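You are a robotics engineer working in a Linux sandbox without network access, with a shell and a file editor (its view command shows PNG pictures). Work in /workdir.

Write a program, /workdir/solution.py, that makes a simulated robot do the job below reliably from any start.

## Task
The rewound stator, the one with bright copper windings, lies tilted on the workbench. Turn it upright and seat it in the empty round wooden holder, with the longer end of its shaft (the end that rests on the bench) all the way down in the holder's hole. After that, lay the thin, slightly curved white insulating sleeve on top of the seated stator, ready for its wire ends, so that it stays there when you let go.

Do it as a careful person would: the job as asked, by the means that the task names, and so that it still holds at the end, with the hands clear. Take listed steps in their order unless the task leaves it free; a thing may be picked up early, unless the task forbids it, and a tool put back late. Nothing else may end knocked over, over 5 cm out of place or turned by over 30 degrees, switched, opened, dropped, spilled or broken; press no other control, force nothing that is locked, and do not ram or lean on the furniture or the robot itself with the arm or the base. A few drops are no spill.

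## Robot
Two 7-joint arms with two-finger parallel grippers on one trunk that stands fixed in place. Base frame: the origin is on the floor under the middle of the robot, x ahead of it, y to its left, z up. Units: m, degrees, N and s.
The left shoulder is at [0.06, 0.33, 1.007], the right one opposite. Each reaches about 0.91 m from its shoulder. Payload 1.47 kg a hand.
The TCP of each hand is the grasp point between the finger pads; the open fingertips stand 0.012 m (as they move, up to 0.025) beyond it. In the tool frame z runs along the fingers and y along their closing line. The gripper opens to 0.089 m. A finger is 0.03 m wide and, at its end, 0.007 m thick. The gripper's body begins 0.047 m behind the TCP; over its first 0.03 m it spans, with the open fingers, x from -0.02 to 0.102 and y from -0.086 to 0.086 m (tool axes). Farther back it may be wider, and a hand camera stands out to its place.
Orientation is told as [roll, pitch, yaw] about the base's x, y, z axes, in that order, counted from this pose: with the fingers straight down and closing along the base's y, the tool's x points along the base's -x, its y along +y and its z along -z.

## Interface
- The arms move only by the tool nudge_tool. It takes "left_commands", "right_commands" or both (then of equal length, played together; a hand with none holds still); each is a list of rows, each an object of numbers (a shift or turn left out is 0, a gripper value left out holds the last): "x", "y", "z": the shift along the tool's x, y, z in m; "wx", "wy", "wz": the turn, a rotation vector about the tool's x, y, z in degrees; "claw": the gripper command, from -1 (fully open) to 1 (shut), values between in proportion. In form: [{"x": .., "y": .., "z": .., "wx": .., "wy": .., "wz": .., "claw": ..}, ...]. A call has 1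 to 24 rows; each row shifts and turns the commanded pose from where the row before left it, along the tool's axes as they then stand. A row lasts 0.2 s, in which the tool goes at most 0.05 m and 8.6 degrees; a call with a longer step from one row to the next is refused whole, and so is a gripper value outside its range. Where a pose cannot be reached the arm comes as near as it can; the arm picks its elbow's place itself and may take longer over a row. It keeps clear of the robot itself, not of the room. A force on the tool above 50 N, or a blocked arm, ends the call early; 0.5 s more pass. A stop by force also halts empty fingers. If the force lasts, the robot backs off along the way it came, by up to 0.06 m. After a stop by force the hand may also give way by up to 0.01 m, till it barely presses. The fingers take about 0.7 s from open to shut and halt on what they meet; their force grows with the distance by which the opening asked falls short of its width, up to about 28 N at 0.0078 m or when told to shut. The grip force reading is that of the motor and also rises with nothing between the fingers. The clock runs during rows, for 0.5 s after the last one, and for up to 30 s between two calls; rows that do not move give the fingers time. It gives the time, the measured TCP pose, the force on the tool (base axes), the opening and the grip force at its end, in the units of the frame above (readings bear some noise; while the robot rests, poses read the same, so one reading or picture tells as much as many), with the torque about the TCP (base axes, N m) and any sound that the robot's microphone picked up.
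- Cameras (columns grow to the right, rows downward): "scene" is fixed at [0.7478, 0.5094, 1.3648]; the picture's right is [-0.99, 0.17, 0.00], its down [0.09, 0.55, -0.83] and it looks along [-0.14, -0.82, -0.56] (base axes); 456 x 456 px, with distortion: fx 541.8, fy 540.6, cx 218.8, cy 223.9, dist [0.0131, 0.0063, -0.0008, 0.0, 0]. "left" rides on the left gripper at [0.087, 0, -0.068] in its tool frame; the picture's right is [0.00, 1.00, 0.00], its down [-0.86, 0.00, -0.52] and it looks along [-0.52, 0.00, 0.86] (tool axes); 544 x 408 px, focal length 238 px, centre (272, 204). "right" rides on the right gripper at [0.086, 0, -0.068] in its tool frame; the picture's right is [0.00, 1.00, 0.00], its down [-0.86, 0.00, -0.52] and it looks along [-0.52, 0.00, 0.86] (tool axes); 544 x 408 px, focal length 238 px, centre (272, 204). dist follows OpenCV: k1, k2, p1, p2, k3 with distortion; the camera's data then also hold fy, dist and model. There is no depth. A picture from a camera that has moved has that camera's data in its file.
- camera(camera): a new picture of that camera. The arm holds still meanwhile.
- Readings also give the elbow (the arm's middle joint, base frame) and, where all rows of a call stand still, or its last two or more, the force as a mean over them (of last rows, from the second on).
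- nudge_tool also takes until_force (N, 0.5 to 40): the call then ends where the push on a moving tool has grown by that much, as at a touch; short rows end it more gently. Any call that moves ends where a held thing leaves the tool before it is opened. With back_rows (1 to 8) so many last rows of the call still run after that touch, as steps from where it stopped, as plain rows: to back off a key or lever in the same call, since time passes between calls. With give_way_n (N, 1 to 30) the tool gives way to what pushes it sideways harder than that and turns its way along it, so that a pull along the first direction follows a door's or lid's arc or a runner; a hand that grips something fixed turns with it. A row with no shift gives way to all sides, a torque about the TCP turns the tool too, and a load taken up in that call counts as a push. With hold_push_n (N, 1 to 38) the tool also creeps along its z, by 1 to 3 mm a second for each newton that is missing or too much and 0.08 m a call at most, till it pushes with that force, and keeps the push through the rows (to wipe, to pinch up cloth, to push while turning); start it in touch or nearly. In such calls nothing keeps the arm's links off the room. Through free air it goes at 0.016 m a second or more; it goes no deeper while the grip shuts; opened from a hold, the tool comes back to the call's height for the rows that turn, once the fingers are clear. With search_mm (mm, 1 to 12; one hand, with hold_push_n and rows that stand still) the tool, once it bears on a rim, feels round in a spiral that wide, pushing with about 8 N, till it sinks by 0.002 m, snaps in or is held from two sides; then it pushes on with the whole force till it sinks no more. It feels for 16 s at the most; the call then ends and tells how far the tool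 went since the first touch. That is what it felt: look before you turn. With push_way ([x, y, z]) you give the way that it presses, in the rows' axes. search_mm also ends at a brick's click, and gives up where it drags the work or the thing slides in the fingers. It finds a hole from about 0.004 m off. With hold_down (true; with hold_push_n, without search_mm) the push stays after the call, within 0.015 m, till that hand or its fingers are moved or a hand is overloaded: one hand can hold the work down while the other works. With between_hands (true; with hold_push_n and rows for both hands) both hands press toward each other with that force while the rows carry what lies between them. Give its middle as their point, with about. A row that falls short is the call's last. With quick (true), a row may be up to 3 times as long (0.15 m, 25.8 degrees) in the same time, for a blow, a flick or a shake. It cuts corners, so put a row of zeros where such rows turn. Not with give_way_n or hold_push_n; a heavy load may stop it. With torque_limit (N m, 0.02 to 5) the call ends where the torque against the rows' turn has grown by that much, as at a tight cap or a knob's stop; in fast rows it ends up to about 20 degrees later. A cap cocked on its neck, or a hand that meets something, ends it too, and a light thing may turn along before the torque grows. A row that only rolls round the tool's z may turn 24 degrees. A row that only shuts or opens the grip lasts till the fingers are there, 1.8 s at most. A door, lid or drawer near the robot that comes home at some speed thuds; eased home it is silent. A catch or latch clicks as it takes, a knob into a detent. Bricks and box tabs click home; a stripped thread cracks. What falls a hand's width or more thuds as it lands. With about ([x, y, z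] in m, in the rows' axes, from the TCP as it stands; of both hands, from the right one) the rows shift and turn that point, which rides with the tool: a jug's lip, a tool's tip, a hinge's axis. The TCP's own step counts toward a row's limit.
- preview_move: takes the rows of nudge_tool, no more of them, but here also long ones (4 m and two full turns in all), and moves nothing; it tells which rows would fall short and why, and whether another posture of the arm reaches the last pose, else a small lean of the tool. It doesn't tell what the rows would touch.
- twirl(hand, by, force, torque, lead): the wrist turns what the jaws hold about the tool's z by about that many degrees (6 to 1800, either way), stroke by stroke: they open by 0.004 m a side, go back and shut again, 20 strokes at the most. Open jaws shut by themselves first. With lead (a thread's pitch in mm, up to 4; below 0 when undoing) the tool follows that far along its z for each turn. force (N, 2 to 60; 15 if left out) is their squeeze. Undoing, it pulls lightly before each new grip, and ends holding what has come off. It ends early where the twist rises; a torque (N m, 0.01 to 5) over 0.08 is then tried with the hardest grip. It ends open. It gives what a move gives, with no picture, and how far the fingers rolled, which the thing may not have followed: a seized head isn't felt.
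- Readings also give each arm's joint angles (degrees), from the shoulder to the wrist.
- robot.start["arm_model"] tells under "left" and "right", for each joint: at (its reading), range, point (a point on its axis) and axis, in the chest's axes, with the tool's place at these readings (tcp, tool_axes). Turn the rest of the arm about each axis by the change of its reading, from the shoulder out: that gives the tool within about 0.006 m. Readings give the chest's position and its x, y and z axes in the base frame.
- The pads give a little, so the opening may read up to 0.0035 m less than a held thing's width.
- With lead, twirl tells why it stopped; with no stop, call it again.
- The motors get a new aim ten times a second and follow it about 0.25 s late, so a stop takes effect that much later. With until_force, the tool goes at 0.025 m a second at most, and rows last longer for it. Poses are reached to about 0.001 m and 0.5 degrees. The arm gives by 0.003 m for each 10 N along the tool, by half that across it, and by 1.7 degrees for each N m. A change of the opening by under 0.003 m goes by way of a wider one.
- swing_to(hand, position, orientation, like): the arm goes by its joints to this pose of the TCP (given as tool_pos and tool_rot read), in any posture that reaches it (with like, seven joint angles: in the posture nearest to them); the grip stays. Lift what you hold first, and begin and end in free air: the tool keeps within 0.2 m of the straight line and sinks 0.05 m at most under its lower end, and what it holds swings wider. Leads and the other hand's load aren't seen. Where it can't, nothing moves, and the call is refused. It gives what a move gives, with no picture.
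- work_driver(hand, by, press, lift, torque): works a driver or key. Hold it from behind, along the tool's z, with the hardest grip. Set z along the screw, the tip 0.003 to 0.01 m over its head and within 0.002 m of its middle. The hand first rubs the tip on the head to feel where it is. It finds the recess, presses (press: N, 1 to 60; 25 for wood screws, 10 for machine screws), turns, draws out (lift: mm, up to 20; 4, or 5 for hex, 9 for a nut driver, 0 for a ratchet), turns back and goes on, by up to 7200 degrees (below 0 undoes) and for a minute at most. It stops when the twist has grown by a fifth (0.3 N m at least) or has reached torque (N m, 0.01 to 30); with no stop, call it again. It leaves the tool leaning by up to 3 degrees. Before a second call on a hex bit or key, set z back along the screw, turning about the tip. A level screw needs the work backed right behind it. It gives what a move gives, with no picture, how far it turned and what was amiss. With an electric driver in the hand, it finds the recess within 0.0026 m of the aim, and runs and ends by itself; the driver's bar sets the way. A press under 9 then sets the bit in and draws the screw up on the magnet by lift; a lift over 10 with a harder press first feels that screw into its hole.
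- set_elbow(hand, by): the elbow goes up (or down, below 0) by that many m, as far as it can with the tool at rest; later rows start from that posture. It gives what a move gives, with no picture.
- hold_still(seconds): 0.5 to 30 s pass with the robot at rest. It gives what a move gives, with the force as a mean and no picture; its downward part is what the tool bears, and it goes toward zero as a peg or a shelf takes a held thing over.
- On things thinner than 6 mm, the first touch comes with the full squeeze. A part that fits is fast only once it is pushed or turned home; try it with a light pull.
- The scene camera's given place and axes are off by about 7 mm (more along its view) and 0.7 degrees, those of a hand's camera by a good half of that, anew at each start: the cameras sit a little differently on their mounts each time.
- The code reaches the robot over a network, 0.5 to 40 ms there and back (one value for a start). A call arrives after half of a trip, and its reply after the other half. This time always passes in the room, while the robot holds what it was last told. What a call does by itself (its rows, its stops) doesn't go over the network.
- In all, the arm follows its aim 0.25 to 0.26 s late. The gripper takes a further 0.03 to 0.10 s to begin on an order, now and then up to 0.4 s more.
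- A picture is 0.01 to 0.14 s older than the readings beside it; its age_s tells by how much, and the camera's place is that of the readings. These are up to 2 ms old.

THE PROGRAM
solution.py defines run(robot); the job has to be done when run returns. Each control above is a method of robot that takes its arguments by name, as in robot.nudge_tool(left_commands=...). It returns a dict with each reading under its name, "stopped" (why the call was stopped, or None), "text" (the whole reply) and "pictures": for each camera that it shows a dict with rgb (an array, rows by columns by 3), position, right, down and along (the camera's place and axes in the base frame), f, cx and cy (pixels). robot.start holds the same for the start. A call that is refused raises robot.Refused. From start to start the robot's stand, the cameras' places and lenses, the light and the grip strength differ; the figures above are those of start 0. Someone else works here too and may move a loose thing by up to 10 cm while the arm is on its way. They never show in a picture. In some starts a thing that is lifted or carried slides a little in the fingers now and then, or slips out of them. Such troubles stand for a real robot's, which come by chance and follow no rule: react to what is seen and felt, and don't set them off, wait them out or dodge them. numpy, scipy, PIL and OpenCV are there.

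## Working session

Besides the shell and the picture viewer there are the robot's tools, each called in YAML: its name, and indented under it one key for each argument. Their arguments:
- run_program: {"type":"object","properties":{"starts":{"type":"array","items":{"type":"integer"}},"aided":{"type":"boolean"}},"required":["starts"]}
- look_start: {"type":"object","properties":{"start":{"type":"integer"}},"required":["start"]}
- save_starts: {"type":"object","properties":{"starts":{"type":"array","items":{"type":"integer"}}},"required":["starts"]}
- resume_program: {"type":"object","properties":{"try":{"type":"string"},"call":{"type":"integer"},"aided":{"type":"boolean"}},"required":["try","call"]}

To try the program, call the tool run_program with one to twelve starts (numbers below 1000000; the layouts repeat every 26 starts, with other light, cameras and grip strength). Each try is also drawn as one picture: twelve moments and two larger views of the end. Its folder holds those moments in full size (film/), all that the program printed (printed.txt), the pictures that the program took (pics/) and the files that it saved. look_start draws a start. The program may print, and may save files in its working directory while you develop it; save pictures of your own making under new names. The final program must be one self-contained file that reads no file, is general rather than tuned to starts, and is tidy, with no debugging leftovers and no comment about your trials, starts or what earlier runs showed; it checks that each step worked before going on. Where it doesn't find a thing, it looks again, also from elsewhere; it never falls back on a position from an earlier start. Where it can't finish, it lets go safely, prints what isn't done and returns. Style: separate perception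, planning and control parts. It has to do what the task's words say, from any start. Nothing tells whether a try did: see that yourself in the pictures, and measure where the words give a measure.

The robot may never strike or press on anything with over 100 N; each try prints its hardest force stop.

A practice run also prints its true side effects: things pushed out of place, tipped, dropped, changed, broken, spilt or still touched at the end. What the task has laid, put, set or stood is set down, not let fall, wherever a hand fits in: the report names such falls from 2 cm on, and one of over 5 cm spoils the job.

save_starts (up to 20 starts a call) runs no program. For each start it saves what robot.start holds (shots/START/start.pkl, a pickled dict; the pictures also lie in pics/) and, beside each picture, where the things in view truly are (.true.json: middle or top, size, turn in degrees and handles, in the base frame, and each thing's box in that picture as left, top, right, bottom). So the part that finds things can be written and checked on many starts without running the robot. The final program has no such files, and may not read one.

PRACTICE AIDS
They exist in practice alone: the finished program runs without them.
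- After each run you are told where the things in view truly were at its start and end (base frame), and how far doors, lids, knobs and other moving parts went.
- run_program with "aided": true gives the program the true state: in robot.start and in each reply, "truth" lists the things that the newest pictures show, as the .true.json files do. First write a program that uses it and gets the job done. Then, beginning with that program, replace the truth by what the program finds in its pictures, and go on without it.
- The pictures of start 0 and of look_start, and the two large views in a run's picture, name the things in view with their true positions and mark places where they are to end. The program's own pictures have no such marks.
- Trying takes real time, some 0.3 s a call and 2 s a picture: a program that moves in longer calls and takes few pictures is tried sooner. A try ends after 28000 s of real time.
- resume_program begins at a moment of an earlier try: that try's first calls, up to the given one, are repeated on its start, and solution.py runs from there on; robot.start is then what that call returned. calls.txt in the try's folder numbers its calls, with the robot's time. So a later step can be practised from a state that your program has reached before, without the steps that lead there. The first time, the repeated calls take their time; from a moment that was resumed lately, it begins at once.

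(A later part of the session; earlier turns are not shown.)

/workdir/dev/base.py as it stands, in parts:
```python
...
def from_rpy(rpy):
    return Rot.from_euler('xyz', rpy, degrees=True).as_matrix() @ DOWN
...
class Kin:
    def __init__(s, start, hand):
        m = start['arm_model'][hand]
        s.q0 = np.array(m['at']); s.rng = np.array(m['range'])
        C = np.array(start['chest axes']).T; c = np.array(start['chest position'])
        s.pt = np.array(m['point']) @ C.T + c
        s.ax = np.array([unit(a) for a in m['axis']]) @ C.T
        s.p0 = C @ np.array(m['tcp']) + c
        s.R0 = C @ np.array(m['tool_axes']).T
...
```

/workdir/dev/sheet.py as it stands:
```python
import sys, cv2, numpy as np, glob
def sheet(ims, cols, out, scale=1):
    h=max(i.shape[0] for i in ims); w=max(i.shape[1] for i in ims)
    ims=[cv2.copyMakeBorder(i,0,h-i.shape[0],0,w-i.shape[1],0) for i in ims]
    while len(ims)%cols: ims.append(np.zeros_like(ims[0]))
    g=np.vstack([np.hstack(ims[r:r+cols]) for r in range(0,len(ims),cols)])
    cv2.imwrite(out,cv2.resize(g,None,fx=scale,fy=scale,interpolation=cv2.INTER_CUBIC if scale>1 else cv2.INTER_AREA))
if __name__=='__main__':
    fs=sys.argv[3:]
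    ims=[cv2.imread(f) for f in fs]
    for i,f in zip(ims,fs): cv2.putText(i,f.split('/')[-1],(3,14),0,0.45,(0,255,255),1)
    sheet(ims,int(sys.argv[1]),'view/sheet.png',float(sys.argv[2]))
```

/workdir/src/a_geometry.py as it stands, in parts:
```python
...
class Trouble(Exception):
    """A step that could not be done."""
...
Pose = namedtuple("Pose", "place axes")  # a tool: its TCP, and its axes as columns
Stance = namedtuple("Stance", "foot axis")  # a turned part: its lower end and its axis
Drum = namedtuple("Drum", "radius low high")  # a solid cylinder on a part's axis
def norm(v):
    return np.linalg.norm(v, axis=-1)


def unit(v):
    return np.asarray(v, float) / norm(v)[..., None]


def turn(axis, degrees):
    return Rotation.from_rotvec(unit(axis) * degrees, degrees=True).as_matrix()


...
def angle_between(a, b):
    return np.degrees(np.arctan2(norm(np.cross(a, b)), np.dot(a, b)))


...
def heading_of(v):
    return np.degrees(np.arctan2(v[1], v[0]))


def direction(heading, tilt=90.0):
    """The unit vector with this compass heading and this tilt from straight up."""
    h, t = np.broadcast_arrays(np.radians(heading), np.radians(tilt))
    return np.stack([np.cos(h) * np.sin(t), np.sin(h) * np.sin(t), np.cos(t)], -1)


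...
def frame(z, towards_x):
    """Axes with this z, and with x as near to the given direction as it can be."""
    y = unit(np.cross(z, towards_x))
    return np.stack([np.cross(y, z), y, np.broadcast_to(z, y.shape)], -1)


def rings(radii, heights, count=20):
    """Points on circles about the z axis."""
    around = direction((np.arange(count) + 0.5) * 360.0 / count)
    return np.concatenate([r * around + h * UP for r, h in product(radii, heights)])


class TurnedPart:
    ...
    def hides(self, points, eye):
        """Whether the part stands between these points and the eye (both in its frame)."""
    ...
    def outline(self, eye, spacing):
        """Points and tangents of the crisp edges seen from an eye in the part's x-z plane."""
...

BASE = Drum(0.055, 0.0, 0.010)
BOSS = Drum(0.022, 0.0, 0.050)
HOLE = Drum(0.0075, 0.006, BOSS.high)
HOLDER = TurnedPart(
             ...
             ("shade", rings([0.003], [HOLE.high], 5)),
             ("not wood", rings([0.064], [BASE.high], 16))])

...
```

View /workdir/view/a.png

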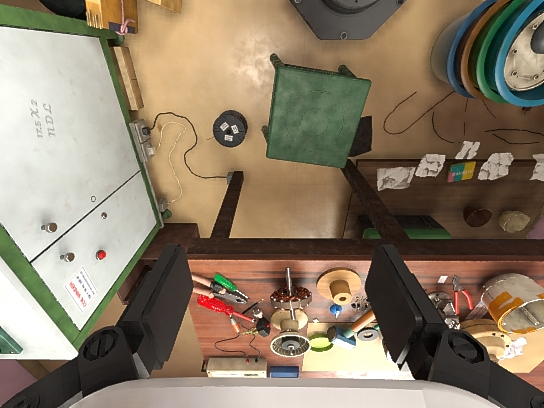

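```bash
cd /workdir; cat > src/b_perception.py <<'E'


# ======================================================================================
# Perception: from pictures to the places of the bench, holder, stator and sleeve
# ======================================================================================

WORK_AREA = ((0.40, 1.05), (-0.65, 0.45))  # the x and y ranges that are searched

# Colours as (log red/green, log green/blue, log brightness): usual value and spread.
MATERIALS = {"copper": ((0.54, 0.28, 4.4), (0.09, 0.10, 0.6)),
             "iron": ((0.16, 0.12, 4.5), (0.07, 0.08, 0.5)),
             "steel": ((0.18, 0.07, 4.5), (0.11, 0.10, 0.8)),
             "wood": ((0.23, 0.39, 5.05), (0.06, 0.08, 0.35)),
             "shade": ((0.40, 0.60, 3.5), (0.25, 0.40, 0.55))}

# Where a camera's own open fingers stand in its picture: right half, in focal lengths.
OWN_FINGER = np.array([[0, 0.66], [0.30, 0.66], [0.32, 0.11], [0.52, 0.11], [0.89, 0.48],
                       [1.15, 0.64], [1.15, 0.9], [0, 0.9]])
OWN_FINGER_MIDDLE = np.array([[0.48, 0.28], [0.56, 0.36], [0.76, 0.68], [0.60, 0.68]])


def colours(rgb, blur=1.0):
    red, green, blue = np.log(cv2.GaussianBlur(rgb.astype(np.float32), (0, 0), blur) + 6).transpose(2, 0, 1)
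    return np.dstack([red - green, green - blue, (red + green + blue) / 3])


def mirrored_mask(picture, polygon):
    mask = np.zeros(picture["rgb"].shape[:2], np.uint8)
    for side in (-1, 1):
        corners = polygon * [side, 1] * picture["f"] + [picture["cx"], picture["cy"]]
        cv2.fillPoly(mask, [corners.astype(np.int32)], 1)
    return mask


def sample(image, pixels):
    """The image's values at these pixels; zero outside it."""
    rows = pixels.reshape(-1, pixels.shape[-2], 2).astype(np.float32)
    values = [cv2.remap(image, rows[i:i + 30000], None, cv2.INTER_LINEAR) for i in range(0, len(rows), 30000)]
    return np.concatenate(values).reshape(pixels.shape[:-1] + image.shape[2:])


class Camera:
    """A hand camera's own errors: how it sits on its mount, and its colour cast."""

    def __init__(self, picture):
        self.mount = np.zeros(6)  # a shift and a turn, in the camera's axes
        grey = colours(picture["rgb"])[mirrored_mask(picture, OWN_FINGER_MIDDLE) > 0]
        self.cast = np.clip(np.median(grey, 0), -0.15, 0.15) * np.float32([1, 1, 0])


class View:
    """One picture of a hand camera, with the geometry and the maps derived from it."""

    def __init__(self, picture, camera):
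        self.rgb, self.camera, self.focal = picture["rgb"], camera, picture["f"]
        self.centre = np.array([picture["cx"], picture["cy"]]) - 0.5
        self.free = 1 - mirrored_mask(picture, OWN_FINGER).astype(np.float32)
        axes = np.array([picture["right"], picture["down"], picture["along"]]).T
        self.given = Pose(np.array(picture["position"]), Rotation.from_matrix(axes).as_matrix())
        self.apply_mount()

    def apply_mount(self):
        shift, twist = np.split(self.camera.mount, 2)
        self.place = self.given.place + self.given.axes @ shift
        self.axes = self.given.axes @ Rotation.from_rotvec(twist, degrees=True).as_matrix()

    def project(self, points):
        local = (points - self.place) @ self.axes
        return self.centre + self.focal * local[..., :2] / np.maximum(local[..., 2:], 1e-3)

    def rays(self, pixels):
        return np.c_[(pixels - self.centre) / self.focal, np.ones(len(pixels))] @ self.axes.T

    @cached_property
    def likeness(self):
        """For each material, how much each pixel looks like it (0 to 1)."""
        colour = colours(self.rgb) - self.camera.cast
        maps = {name: np.exp(-0.5 * norm((colour - usual) / spread) ** 2).astype(np.float32)
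                for name, (usual, spread) in MATERIALS.items()}
        maps["not wood"] = 1 - maps["wood"]
        return maps

    @cached_property
    def gradients(self):
        """The slopes of lightness and of two colour differences, along columns and rows."""
        mix = np.float32([[0.3, 0.5, 0.2], [1.0, -1.0, 0.0], [0.3, 0.3, -0.6]])
        image = cv2.GaussianBlur(self.rgb.astype(np.float32) @ mix.T, (0, 0), 0.6)
        return [cv2.Scharr(image, -1, dx, 1 - dx, scale=1 / 32) for dx in (1, 0)]

    @cached_property
    def keypoints(self):
        sift = cv2.SIFT_create(2000, contrastThreshold=0.015, enable_precise_upscale=True)
        grey = cv2.cvtColor(self.rgb, cv2.COLOR_RGB2GRAY)
        found, looks = sift.detectAndCompute(grey, self.free.astype(np.uint8))
        if not found:
            return np.zeros((0, 2)), np.zeros((0, 128), np.float32)
        small = np.array([k.size < 9 for k in found])
        return np.array([k.pt for k in found])[small], np.sqrt(looks / looks.sum(1, keepdims=True))[small]


# ---- Calibration and the bench ----

def epipolar_gaps(a, b, in_a, in_b):
    """By how many pixels the rays of matched points miss each other."""
    ray_a, ray_b, baseline = a.rays(in_a), b.rays(in_b), b.place - a.place
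    line_a, line_b = np.cross(baseline, ray_b), np.cross(baseline, ray_a)
    scale = np.hypot(norm(line_a @ a.axes[:, :2]), norm(line_b @ b.axes[:, :2]))
    return a.focal * np.sum(ray_a * line_a, -1) / (scale + 1e-12)


def match_views(views):
    """(view, view, pixels, pixels) for each pair of views that share keypoints."""
    pairs = []
    for a, b in combinations(views, 2):
        (in_a, looks_a), (in_b, looks_b) = a.keypoints, b.keypoints
        if min(len(in_a), len(in_b)) < 2 or norm(a.place - b.place) < 0.03:
            continue
        distances = 2 - 2 * looks_a @ looks_b.T
        best, second = np.partition(distances, 1, axis=1)[:, :2].T
        in_b = in_b[distances.argmin(1)]
        good = (best < 0.64 * second) & (np.abs(epipolar_gaps(a, b, in_a, in_b)) < 15)
        if good.sum() >= 10:
            pairs.append((a, b, in_a[good], in_b[good]))
    return pairs


def calibrate(views):
    """Find each camera's mount error from matched points, and return those points."""
    pairs = match_views(views)
    if not pairs:
        raise Trouble("the pictures share nothing to calibrate the cameras on")
    cameras = list(dict.fromkeys(view.camera for view in views))
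    usual = np.repeat([0.004, 0.4], 3)

    def residuals(errors):
        for camera, error in zip(cameras, errors.reshape(-1, 6)):
            camera.mount = error * usual
        for view in views:
            view.apply_mount()
        return np.concatenate([epipolar_gaps(*pair) for pair in pairs] + [0.3 * errors])

    errors = np.concatenate([camera.mount / usual for camera in cameras])
    for tolerance in (3.0, 1.0, 0.4):
        errors = least_squares(residuals, errors, loss="cauchy", f_scale=tolerance, ftol=1e-5).x
    residuals(errors)
    return np.concatenate([triangulate(*pair) for pair in pairs])


def triangulate(a, b, in_a, in_b):
    ray_a, ray_b = a.rays(in_a), b.rays(in_b)
    across = np.cross(ray_a, ray_b)
    reach = np.sum(np.cross(b.place - a.place, ray_b) * across, -1) / (norm(across) ** 2 + 1e-12)
    good = (np.abs(epipolar_gaps(a, b, in_a, in_b)) < 0.6) & (norm(across) > 0.15) & (reach > 0)
    return (a.place + reach[:, None] * ray_a)[good]


def bench_level(points):
    """The height at which most of the points in the work area lie."""
    (x0, x1), (y0, y1) = WORK_AREA
    heights = points[np.all((points > [x0, y0, 0.4]) & (points < [x1, y1, 1.0]), 1), 2]
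    if len(heights) < 30:
        raise Trouble("no bench is in view")
    near = np.abs(heights[:, None] - heights) < 0.003
    return np.median(heights[near[near.sum(1).argmax()]])


# ---- Turned parts: a coarse search by colour, then a fit of the outline ----

def grid(xs, ys, height):
    return np.stack(np.broadcast_arrays(xs[None, :], ys[:, None], height), -1)


def peaks(field, count, apart):
    """The indices of the highest values that lie some cells apart."""
    field, found = field.copy(), []
    for _ in range(count):
        row, column = np.unravel_index(field.argmax(), field.shape)
        found.append((row, column))
        field[max(row - apart, 0):row + apart + 1, max(column - apart, 0):column + apart + 1] = -np.inf
    return found


def likely_places(views, material, height, count=5):
    """Places at this height around which all views show much of a material."""
    places = grid(*(np.arange(low, high, 0.005) for low, high in WORK_AREA), height)
    seen = np.array([sample(view.free, view.project(places)) for view in views])
    like = np.array([sample(view.likeness[material], view.project(places)) for view in views])
    field = cv2.GaussianBlur((seen * like).sum(0) / (seen.sum(0) + 0.5), (0, 0), 4)
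    return np.array([places[index] for index in peaks(field, count, 10)])


def colour_match(part, stances, views):
    """How well the views show the part's colours at each of many stances (0 to 1)."""
    like, seen = np.zeros((2, len(part.patches), len(stances.foot)))
    for view in views:
        axes = frame(stances.axis, view.place - stances.foot)
        eye = (view.place - stances.foot)[:, None] @ axes
        for i, (material, points) in enumerate(part.patches):
            pixels = view.project(stances.foot[:, None] + points @ axes.transpose(0, 2, 1))
            weight = sample(view.free, pixels) * ~part.hides(points, eye)
            like[i] += np.sum(weight * sample(view.likeness[material], pixels), 1)
            seen[i] += np.sum(weight, 1)
    return np.exp(np.log(like / (seen + 1) + 0.01).mean(0))


def best_by_colour(part, stances, views):
    scores = colour_match(part, stances, views)
    best = scores.argmax()
    return Stance(stances.foot[best], stances.axis[best]), scores[best]


EDGE_STEP = 0.25
EDGE_OFFSETS = np.arange(-16, 16.1, EDGE_STEP)  # pixels across an outline


def edge_profiles(part, stance_of, values, steps, view):
    """The edge strength across each outline point, and how each value shifts that point."""
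    def pixels(points, at):
        foot, axis = stance_of(at)
        return view.project(foot + points @ frame(axis, view.place - foot).T)

    foot, axis = stance_of(values)
    eye = (view.place - foot) @ frame(axis, view.place - foot)
    points, tangents = part.outline(eye, 2 * norm(eye) / view.focal)
    at = pixels(points, values)
    along = unit(pixels(points + 1e-4 * tangents, values) - at)
    across = along[:, ::-1] * [1, -1]
    shifts = [np.sum((pixels(points, values + 0.1 * step) - at) * across, 1) * 10 for step in np.diag(steps)]
    lines = at[:, None] + EDGE_OFFSETS[:, None] * across[:, None]
    slopes = np.stack([sample(image, lines) for image in view.gradients], -1)
    strong, skew = (norm(np.einsum("pocd,pd->poc", slopes, way)) for way in (across, along))
    strength = np.maximum(strong - 0.5 * skew, 0)
    strength /= cv2.dilate(strength, np.ones((1, 13))) + 3.0
    seen = sample(view.free, at) > 0.5
    return strength[seen], np.array(shifts).T[seen]


def fit_outline(part, stance_of, spread, views):
    """Lay the part's outline on the views' edges; returns the stance and its support (0 to 1).

    stance_of maps a few values, zero at the first guess, to a stance; spread tells
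    how far off each may be. The search narrows round the best of random tries.
    """
    chance = np.random.default_rng(0)
    values, spread = np.zeros(len(spread)), np.array(spread, float)
    for narrowing in (1.0, 0.35, 0.12):
        steps = narrowing * spread
        profiles, shifts = (np.concatenate(parts) for parts in
                            zip(*(edge_profiles(part, stance_of, values, steps, view) for view in views)))
        if len(profiles) < 30:
            return stance_of(values), 0.0
        best, width = np.zeros(len(spread)), 1.0
        for _ in range(6):
            tries = best + width * chance.normal(size=(1200, len(spread)))
            columns = np.rint((tries @ shifts.T - EDGE_OFFSETS[0]) / EDGE_STEP).astype(int)
            support = profiles[np.arange(len(profiles)), np.clip(columns, 0, len(EDGE_OFFSETS) - 1)].mean(1)
            best, width = tries[support.argmax()], width / 2
        values = values + best * steps
    return stance_of(values), support.max()


def nearby(places, reach, step):
    offsets = np.arange(-reach, reach + step / 2, step)
    return (places[:, None] + grid(offsets, offsets, 0.0).reshape(-1, 3)).reshape(-1, 3)


def find_holder(views, level):
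    """The empty holder's stance, or None."""
    feet = nearby(likely_places(views, "wood", level + BASE.high, 8), 0.024, 0.003) - BASE.high * UP
    guess, score = best_by_colour(HOLDER, Stance(feet, np.tile(UP, (len(feet), 1))), views)
    if DEBUG: print('holder', round(score, 2), end=' ')
    if score < 0.35:
        return None
    return refit_upright(HOLDER, guess, views, rise=0.002 if len(views) > 1 else 0.0)


def refit_upright(part, guess, views, rise=0.0):
    """An upright part's stance close to a guess, or None if it is not there."""
    stance, support = fit_outline(part, lambda v: Stance(guess.foot + v, UP), [0.003, 0.003, rise], views)
    if DEBUG: print('upright', round(support, 2), end=' ')
    return stance if support > 0.35 else None


def lying_stances(core_places, level):
    """The ways in which the stator can lie on its rim and on either end of its shaft."""
    feet, axes = [], []
    for arm, flipped in ((CORE.low, False), (SHAFT.high - CORE.high, True)):
        tilt = np.arctan2(arm, CORE.radius - SHAFT.radius)
        height = level + SHAFT.radius * np.sin(tilt) + (arm + CORE.high - CORE_MIDDLE) * np.cos(tilt)
        for axis in direction(np.arange(0, 360, 15), np.degrees(np.pi - tilt if flipped else tilt)):
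            feet.append(core_places * [1, 1, 0] + height * UP - CORE_MIDDLE * axis)
            axes.append(np.tile(axis, (len(core_places), 1)))
    return Stance(np.concatenate(feet), np.concatenate(axes))


def find_stator(views, level):
    """The stance of the stator lying on the bench, or None."""
    places = likely_places(views, "copper", level + 0.045)
    for reach, step in ((0.016, 0.008), (0.006, 0.003)):
        guess, score = best_by_colour(STATOR, lying_stances(nearby(places, reach, step), level), views)
        places = (guess.foot + CORE_MIDDLE * guess.axis)[None]
    if DEBUG: print('stator', round(score, 2), end=' ')
    return refit_stator(guess, views) if score > 0.3 else None


def refit_stator(guess, views):
    """The lying stator's stance close to a guess, or None; one view cannot tell its height."""
    def stance_of(v):
        axis = direction(heading_of(guess.axis) + v[3], angle_between(guess.axis, UP) + v[4])
        return Stance(guess.foot + CORE_MIDDLE * (guess.axis - axis) + v[:3], axis)

    depth = float(len(views) > 1)
    stance, support = fit_outline(STATOR, stance_of, [0.003, 0.003, 0.002 * depth, 5.0, 2.0 * depth], views)
    if DEBUG: print('fit', round(support, 2), end=' ')
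    return stance if support > 0.3 else None


def refit_held(guess, tool, view):
    """The held stator's stance, or None. It can only slide and swing between the pads."""
    closing = tool.axes[:, 1]

    def stance_of(v):
        swing = turn(closing, v[2])
        shift = v[0] * guess.axis + v[1] * np.cross(closing, guess.axis)
        core = guess.foot + CORE_MIDDLE * guess.axis + shift
        return Stance(core - CORE_MIDDLE * swing @ guess.axis, swing @ guess.axis)

    stance, support = fit_outline(STATOR, stance_of, [0.007, 0.004, 4.0], [view])
    if DEBUG: print('held', round(support, 2), end=' ')
    return stance if support > 0.3 else None
E
cat > dev/lib.py <<'E'
import sys, types, pickle, glob, time, numpy as np, cv2
sys.path.insert(0,'/workdir/dev')
from sheet import sheet
np.set_printoptions(suppress=True, linewidth=220, precision=2)
def build(debug=True):
    m=types.ModuleType('S'); m.DEBUG=debug
    for f in sorted(glob.glob('/workdir/src/[a-z]_*.py')): exec(compile(open(f).read(),f,'exec'),m.__dict__)
    return m
S=build()
def load(d):
    st,log=pickle.load(open(d+'/log.pkl','rb')); L={}
    for n,r in log: L.setdefault(n,r)
    return st,L,log
def truth(r,name):
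    for t in r['truth']:
        if t['name']==name: return t
def tstator(r):
    t=truth(r,'rewound stator'); a=S.direction(t['yaw']-90,t['tilt']); return S.Stance(np.array(t['centre'])-0.061*a,a)
def tholder(r):
    H=np.array(truth(r,'right stator holder hole')['top']); H[2]=0.76; return S.Stance(H,S.UP)
def views(st,L):
    C={h:S.Camera(st['pictures'][h]) for h in ('left','right')}
    return {n:S.View(p,C[h]) for n,r in L.items() for h,p in r['pictures'].items() if h in C}
def overlay(v,items,centre,half=70,size=390):
    u=v.project(centre); u=np.round(u)+.5; k=size/(2*half)
    im=cv2.resize(cv2.getRectSubPix(v.rgb,(2*half,2*half),(float(u[0]),float(u[1])))[...,::-1],(size,size),interpolation=cv2.INTER_CUBIC)
    for part,s,col in items:
        if s is None: continue
        A=S.frame(s.axis,v.place-s.foot); p,_=part.outline((v.place-s.foot)@A,0.003)
        for q in (v.project(s.foot+p@A.T)-u)*k+size/2-.5: cv2.circle(im,tuple(np.round(q*16).astype(int)),12,col,-1,cv2.LINE_AA,4)
    return im
E
cat > dev/t1.py <<'E'
from lib import *
ims=[]
for d in sorted(glob.glob('runs/013_*'))+['runs/010_start7','runs/010_start10']:
    st,L,log=load(d); V=views(st,L); t=time.time()
    pts=S.calibrate([V[n] for n in ['s1','s2','s3','h','top','l1','l2'] if n in V]); lev=S.bench_level(pts)
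    print(d[5:],round(time.time()-t,1),'lev',round(lev,4),end=' ')
    H=tholder(L['h']); T=tstator(L['top']); sv=[V[n] for n in ['s1','l1'] if n in V]
    h=S.find_holder(sv,lev); s=S.find_stator(sv,lev)
    print(h and (h.foot-H.foot)*1e3, s and ((s.foot+.115*s.axis-T.foot-.115*T.axis)*1e3,round(S.angle_between(s.axis,T.axis),1)),round(time.time()-t,1))
    h=S.find_holder([V['h'],V['s3'],V['s2']],lev); s=S.find_stator([V['top'],V['s3']],lev)
    print('   close',h and (h.foot-H.foot)*1e3, s and ((s.foot+.115*s.axis-T.foot-.115*T.axis)*1e3,round(S.angle_between(s.axis,T.axis),1)))
    if len(ims)<12: ims+=[overlay(V[n],[(S.STATOR,s,(0,255,0))],T.foot+.07*T.axis) for n in ['s3','top']]+[overlay(V[n],[(S.HOLDER,h,(255,0,0))],H.foot+.03*S.UP) for n in ['h','l2']]
sheet(ims,4,'view/sheet.png')
E
python3 dev/t1.py
```

```text
013_start11 2.6 lev 0.7617 holder 0.67 upright 0.77 stator 0.53 fit 0.49 [-0.53  1.06  2.3 ] (array([-1.39,  0.92,  0.91]), np.float64(1.4)) 4.4
holder 0.59 upright 0.74 stator 0.44 fit 0.48    close [-0.17  1.06  1.56] (array([0.5 , 1.59, 2.3 ]), np.float64(0.3))
013_start13 2.1 lev 0.7612 holder 0.69 upright 0.76 stator 0.53 fit 0.47 [ 0.8  -0.34  1.39] (array([-0.86,  0.22,  1.74]), np.float64(0.9)) 3.3
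holder 0.71 upright 0.73 stator 0.51 fit 0.48    close [ 0.54 -0.62  1.17] (array([ 0.93, -0.02,  0.53]), np.float64(1.0))
013_start2 2.0 lev 0.7608 holder 0.71 upright 0.78 stator 0.55 fit 0.48 [-0.32 -0.03  0.78] (array([-0.12, -0.98, -1.18]), np.float64(1.1)) 3.2
holder 0.74 upright 0.74 stator 0.53 fit 0.45    close [-0.37 -0.59  0.93] (array([0.46, 0.27, 0.65]), np.float64(0.1))
013_start3 2.2 lev 0.7609 holder 0.73 upright 0.77 stator 0.54 fit 0.48 [0.46 0.44 0.38] (array([-0.88,  0.62,  0.35]), np.float64(1.2)) 3.4
holder 0.71 upright 0.73 stator 0.22    close [0.18 0.14 1.3 ] None
013_start5 2.2 lev 0.7605 holder 0.63 upright 0.79 stator 0.52 fit 0.46 [ 0.79 -0.33  1.13] (array([ 1.44, -0.6 , -1.66]), np.float64(0.3)) 3.5
holder 0.62 upright 0.73 stator 0.48 fit 0.49    close [ 0.55 -0.25  0.76] (array([0.88, 0.22, 0.52]), np.float64(1.2))
013_start9 1.7 lev 0.761 holder 0.71 upright 0.79 stator 0.51 fit 0.5 [-0.25  0.04  1.13] (array([-1.94,  1.26,  1.67]), np.float64(1.4)) 2.9
holder 0.78 upright 0.72 stator 0.27    close [-0.71 -0.2   1.1 ] None
010_start7 0.8 lev 0.7604 holder 0.69 upright 0.83 stator 0.63 fit 0.48 [0.85 0.38 0.41] (array([-1.25,  0.64,  0.65]), np.float64(0.1)) 1.4
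holder 0.74 upright 0.73 stator 0.52 fit 0.51    close [0.34 0.06 1.09] (array([0.14, 0.53, 1.99]), np.float64(0.5))
010_start10 0.8 lev 0.7611 holder 0.77 upright 0.84 stator 0.64 fit 0.49 [-0.29  0.39  1.08] (array([0.36, 1.43, 1.32]), np.float64(0.2)) 1.4
holder 0.76 upright 0.72 stator 0.52 fit 0.53    close [-0.38  0.21  0.87] (array([-0.18,  0.83,  1.17]), np.float64(0.1))
```

View /workdir/view/sheet.png

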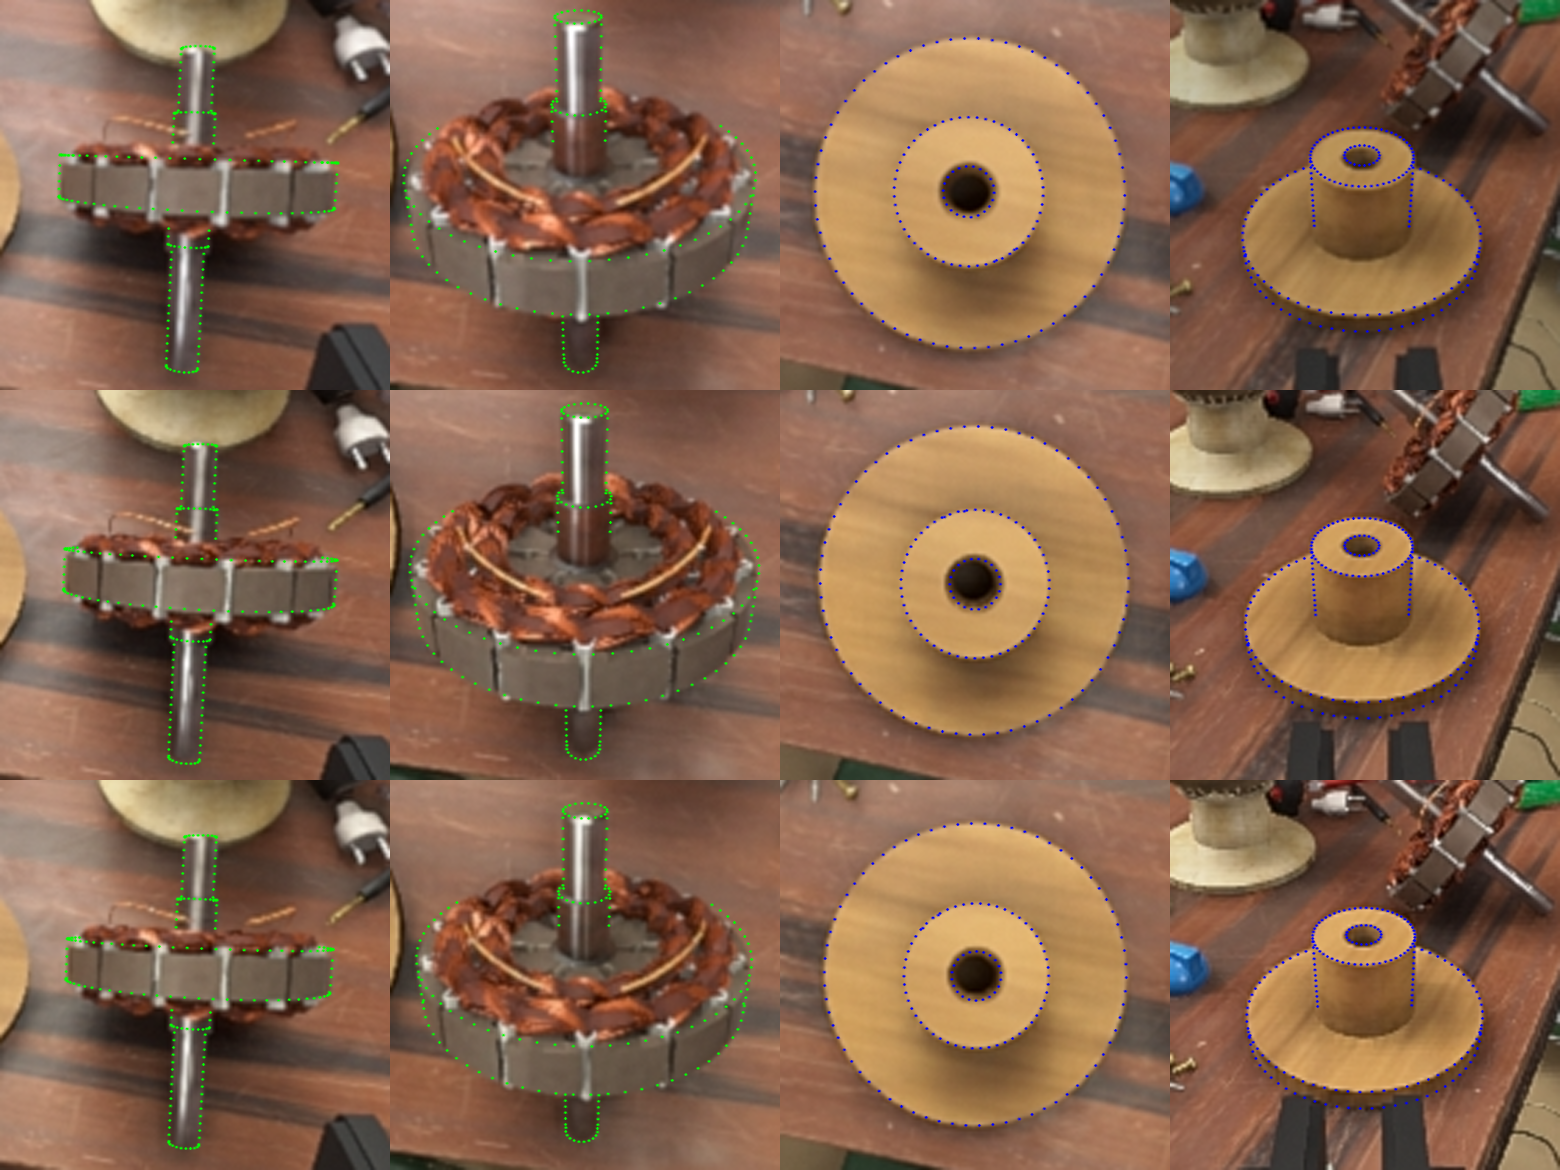

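```bash
cd /workdir; cat > dev/cache.py <<'E'
from lib import *
out={}
for d in sorted(glob.glob('runs/013_*')+glob.glob('runs/010_*')):
    st,L,log=load(d); V=views(st,L)
    S.calibrate([V[n] for n in ['s1','s2','s3','s4','h','top','l1','l2'] if n in V])
    out[d]={h:V[n].camera.mount for h,n in [('right','s1'),('left','l1')] if n in V}
pickle.dump(out,open('dev/mounts.pkl','wb'))
E
cat >> dev/lib.py <<'E'
def cached(d):
    st,L,log=load(d); C={h:S.Camera(st['pictures'][h]) for h in ('left','right')}
    for h,m in pickle.load(open('dev/mounts.pkl','rb'))[d].items(): C[h].mount=m
    return st,L,log,{n:S.View(p,C[h]) for n,r in L.items() for h,p in r['pictures'].items() if h in C},C
E
python3 dev/cache.py; cat > dev/t2.py <<'E'
from lib import *
S.DEBUG=False
D=[]
for d in sorted(glob.glob('runs/013_*')+glob.glob('runs/010_*')):
    st,L,log,V,C=cached(d); hv=[V[n] for n in ['s2','s3','s4','h','l2'] if n in V]; sv=[V[n] for n in ['s2','s3','s4','top','h'] if n in V]
    H=S.refit_upright(S.HOLDER,tholder(L['h']),hv,0.0); T=tstator(L['top']); T=S.Stance(np.r_[T.foot[:2],0.76+0.006*np.sin(np.radians(56))],T.axis)
    D.append((H,hv,T,sv))
def resp(part,stance,vs,r,h,side=False):
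    out=[]
    for v in vs:
        A=S.frame(stance.axis,v.place-stance.foot); eye=(v.place-stance.foot)@A
        if side:
            p=np.concatenate([r*S.direction(sg*np.degrees(np.arccos(r/max(eye[0],1.01*r))))+np.linspace(*h,12)[:,None]*S.UP for sg in(-1,1)]); t=np.tile(S.UP,(len(p),1))
        else: p=S.rings([r],[h],60); t=np.cross(S.UP,p)/r
        vis=~part.hides(vp(p,eye),eye)
        u=v.project(stance.foot+p@A.T); al=S.unit(v.project(stance.foot+(p+1e-4*t)@A.T)-u); ac=al[:,::-1]*[1,-1]
        g=S.norm(S.sample(v.gradients[0],u)*ac[:,:1]+S.sample(v.gradients[1],u)*ac[:,1:]); out.append(g[vis&(S.sample(v.free,u)>.5)])
    return np.concatenate(out)
def scan(name,part,r0,h0,side=False):
    global vp
    R=np.arange(-2.5,2.6,.25); Hs=[0] if side else np.arange(-3,3.1,.5); M=np.zeros((len(R),len(Hs)))
    for i,dr in enumerate(R):
        for j,dh in enumerate(Hs):
            vp=lambda p,eye: p*[r0/(r0+dr/1e3),r0/(r0+dr/1e3),1]-[0,0,dh/1e3]
            M[i,j]=np.mean(np.sqrt(np.concatenate([resp(part,*(x[:2] if part is S.HOLDER else x[2:]),r0+dr/1e3,h0 if side else h0+dh/1e3,side) for x in D[::2]])))
    i,j=np.unravel_index(M.argmax(),M.shape); print(name,r0*1e3+R[i],h0 if side else h0*1e3+Hs[j],M.max().round(2),np.median(M).round(2))
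for a in [('base top',S.HOLDER,.055,.010),('base bot',S.HOLDER,.055,0),('boss top',S.HOLDER,.022,.05),('boss foot',S.HOLDER,.022,.0105),('hole',S.HOLDER,.0075,.05),('core top',S.STATOR,.05,.081),('core bot',S.STATOR,.05,.065),('shaft top',S.STATOR,.006,.122),('shaft tip',S.STATOR,.006,0),('collar top',S.STATOR,.0075,.098),('collar bot',S.STATOR,.0075,.048)]: scan(*a)
for a in [('core',S.STATOR,.05,(.067,.079)),('shaft',S.STATOR,.006,(.003,.045)),('shaft2',S.STATOR,.006,(.1,.12)),('collar',S.STATOR,.0075,(.088,.097)),('boss',S.HOLDER,.022,(.015,.047))]: scan(*a,True)
E
python3 dev/t2.py
```

```text
base top 55.0 11.5 5.05 3.69
base bot 53.5 3.0 4.43 3.33
boss top 22.0 50.5 4.33 2.86
boss foot 23.75 12.0 3.98 3.04
hole 8.25 50.5 6.31 5.0
core top 47.5 82.5 3.55 2.93
core bot 50.0 65.0 3.23 2.64
shaft top 3.5 122.0 4.2 2.84
shaft tip 5.75 1.0 2.59 2.07
collar top 7.75 98.0 2.62 2.21
collar bot 5.0 51.0 2.95 2.09
core 50.0 (0.067, 0.079) 3.41 2.61
shaft 3.5 (0.003, 0.045) 3.17 2.72
shaft2 3.5 (0.1, 0.12) 3.82 3.02
collar 7.75 (0.088, 0.097) 2.86 2.56
boss 22.75 (0.015, 0.047) 3.17 2.92
```

```bash
cd /workdir; python3 - <<'E'
import re
p='src/a_geometry.py'; s=open(p).read()
s=s.replace("BASE = Drum(0.055, 0.0, 0.010)\nBOSS = Drum(0.022, 0.0, 0.050)\nHOLE = Drum(0.0075, 0.006, BOSS.high)","BASE = Drum(0.055, 0.0, 0.012)\nBOSS = Drum(0.022, BASE.high, 0.050)\nHOLE = Drum(0.0083, 0.006, BOSS.high)  # its radius at the chamfered mouth")
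open(p,'w').write(s)
p='src/b_perception.py'; s=open(p).read()
s=s.replace("((0.016, 0.008), (0.006, 0.003))","((0.024, 0.008), (0.006, 0.003))")
open(p,'w').write(s)
E
cat > dev/t3.py <<'E'
from lib import *
from base import from_rpy
S.DEBUG=False
ims=[]
def tool(r): return S.Pose(np.array(r['arm']['right_tool_pos']),from_rpy(r['arm']['right_tool_rot']))
for d in ['runs/013_start%d'%s for s in (2,3,5,9)]:
    st,L,log,V,C=cached(d); H=S.find_holder([V['h'],V['s3'],V['s2']],0.76); s=S.find_stator([V['top'],V['s3']],0.76)
    Hl=S.refit_upright(S.HOLDER,H,[V['l2']]); print(d,'H',(H.foot-tholder(L['h']).foot)*1e3,'Hl-H',(Hl.foot-H.foot)*1e3)
    g=tool(L['grip']); f=(s.foot-g.place)@g.axes; a=s.axis@g.axes; f[1]=0; a[1]=0; a=S.unit(a)
    S.DEBUG=True
    for n,r in log:
        if not n.endswith('_l') or n in('open_l',): continue
        v=S.View(r['pictures']['left'],C['left']); t=tool(r); guess=S.Stance(t.place+t.axes@f,t.axes@a)
        e=S.refit_held(guess,t,v); T=tstator(r); e=e or guess
        print(n,'guess',((guess.foot-T.foot)@t.axes*1e3),'fit-truth',((e.foot-T.foot)@t.axes*1e3),'tipTool',(e.foot-t.place)@t.axes*1e3,'ax',np.degrees(e.axis@t.axes)[2].round(1),'tip-hole',(e.foot-H.foot)*1e3)
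        if n in('turn_l','over_l','hover_l') and len(ims)<12: ims.append(overlay(v,[(S.STATOR,e,(0,255,0))],T.foot+.04*T.axis,60))
    S.DEBUG=False
sheet(ims,4,'view/sheet.png')
E
python3 dev/t3.py
```

```text
runs/013_start2 H [-0.23 -0.71 -0.24] Hl-H [ 0.01 -0.26  0.  ]
held 0.4 grip_l guess [ 0.17 -0.    2.89] fit-truth [ 0.81 -0.    2.36] tipTool [-112.49    0.     20.92] ax -8.9 tip-hole [ -55.05 -130.07    3.42]
held 0.52 turn_l guess [0.56 0.06 6.21] fit-truth [-1.8   0.06 -0.65] tipTool [-115.49   -0.     14.58] ax -4.1 tip-hole [ -10.37 -132.73    7.56]
held 0.45 over_l guess [ 0.1  -0.2   6.65] fit-truth [ 0.38 -0.2   0.58] tipTool [-112.85    0.     15.38] ax -4.5 tip-hole [-0.2   0.18 66.59]
held 0.49 hover_l guess [ 0.41 -0.28  6.64] fit-truth [-1.7  -0.28  0.28] tipTool [-115.23    0.     15.08] ax -4.5 tip-hole [ 1.3   2.   51.56]
held 0.5 down_l guess [ 0.44 -0.08  6.92] fit-truth [-1.81 -0.08  0.33] tipTool [-115.37   -0.     14.85] ax -4.4 tip-hole [ 1.43  1.85 48.45]
held 0.47 hover_l guess [0.67 0.13 6.31] fit-truth [-1.57  0.13 -0.16] tipTool [-115.37   -0.     14.97] ax -4.2 tip-hole [-0.88 -0.55 51.73]
held 0.42 down_l guess [ 0.32 -0.23  5.44] fit-truth [-1.3  -0.23 -0.2 ] tipTool [-114.74   -0.     15.81] ax -5.1 tip-hole [0.89 0.26 4.98]
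runs/013_start3 H [ 0.17  0.19 -0.07] Hl-H [0.44 1.05 0.  ]Traceback (most recent call last):
  File "/workdir/dev/t3.py", line 9, in <module>
    g=tool(L['grip']); f=(s.foot-g.place)@g.axes; a=s.axis@g.axes; f[1]=0; a[1]=0; a=S.unit(a)
                          ^^^^^^
AttributeError: 'NoneType' object has no attribute 'foot'
```

View /workdir/view/sheet.png

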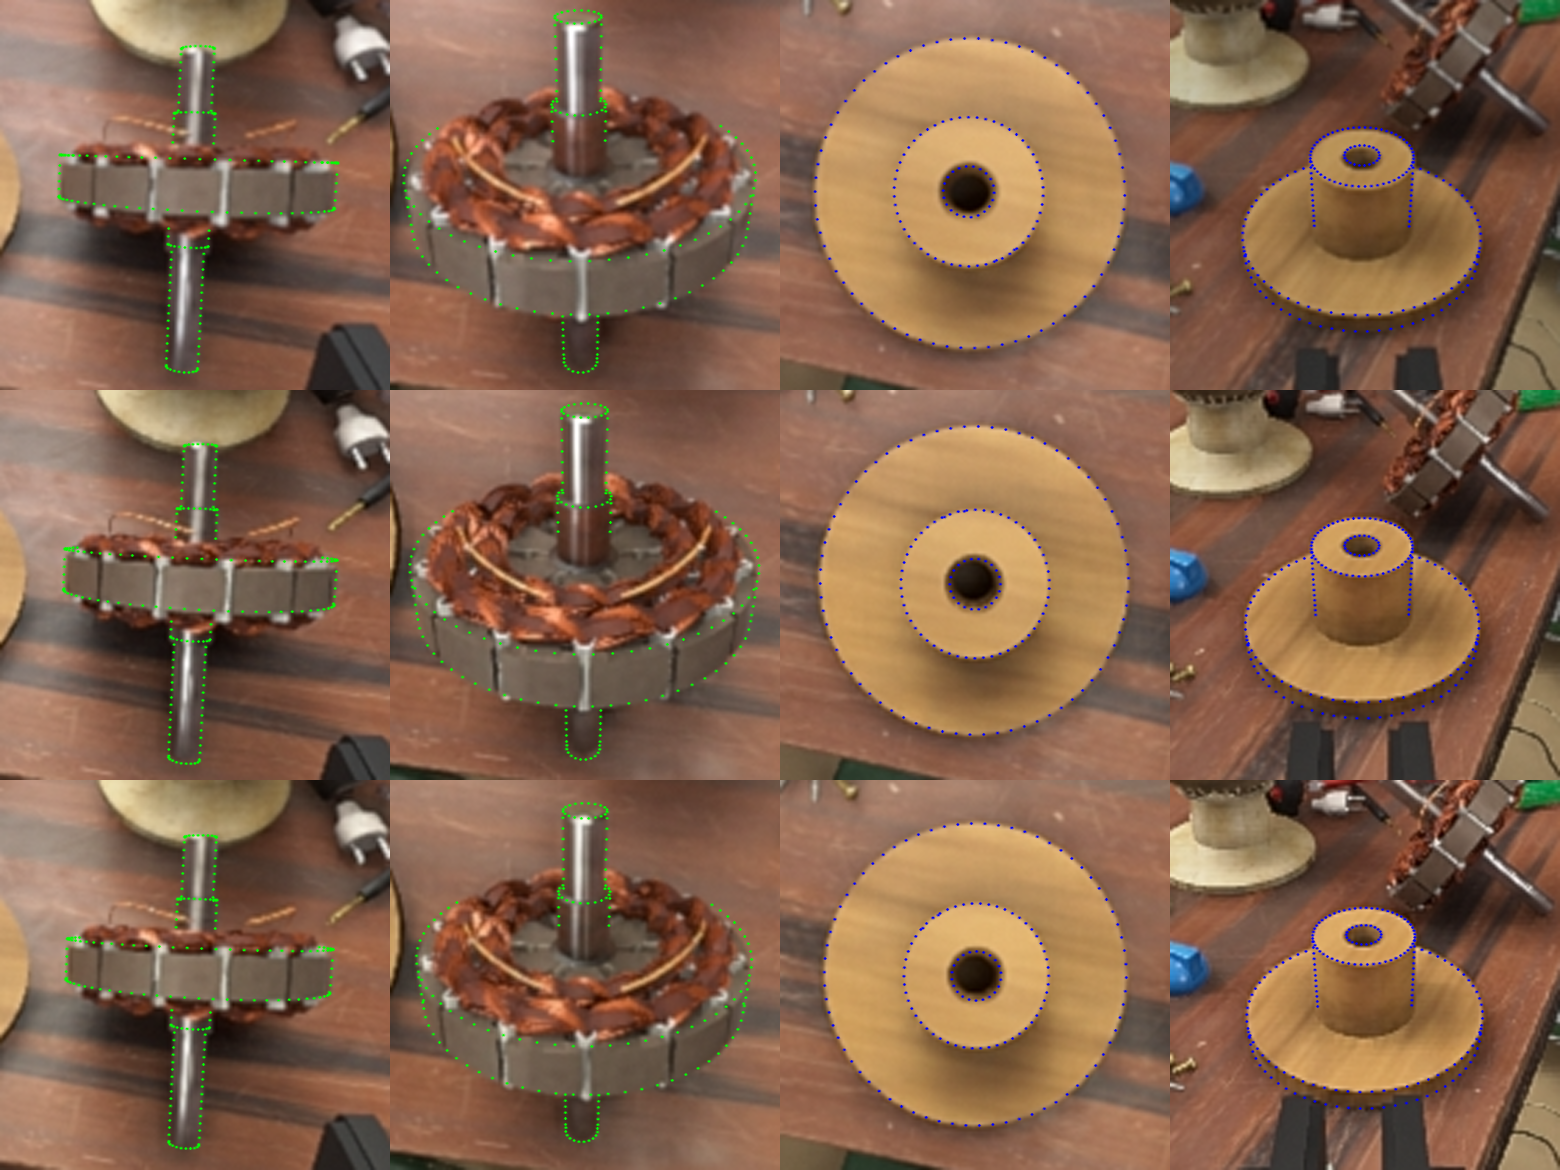

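```bash
cd /workdir; cat > dev/t4.py <<'E'
from lib import *
st,L,log,V,C=cached('runs/013_start3'); T=tstator(L['top']); vs=[V['top'],V['s3']]
print(T.foot+S.CORE_MIDDLE*T.axis, S.likely_places(vs,'copper',0.805)*1e3)
ims=[]
for v in vs+[V['l1']]:
    ims+=[v.rgb[...,::-1]]+[cv2.cvtColor((v.likeness[m]*255).astype(np.uint8),cv2.COLOR_GRAY2BGR) for m in('copper','iron')]
sheet(ims,3,'view/sheet.png',0.8)
E
python3 dev/t4.py
```

```text
[ 0.78 -0.28  0.81] [[ 900. -485.  805.]
 [ 955. -480.  805.]
 [1045. -490.  805.]
 [ 845. -490.  805.]
 [ 735. -465.  805.]]
```

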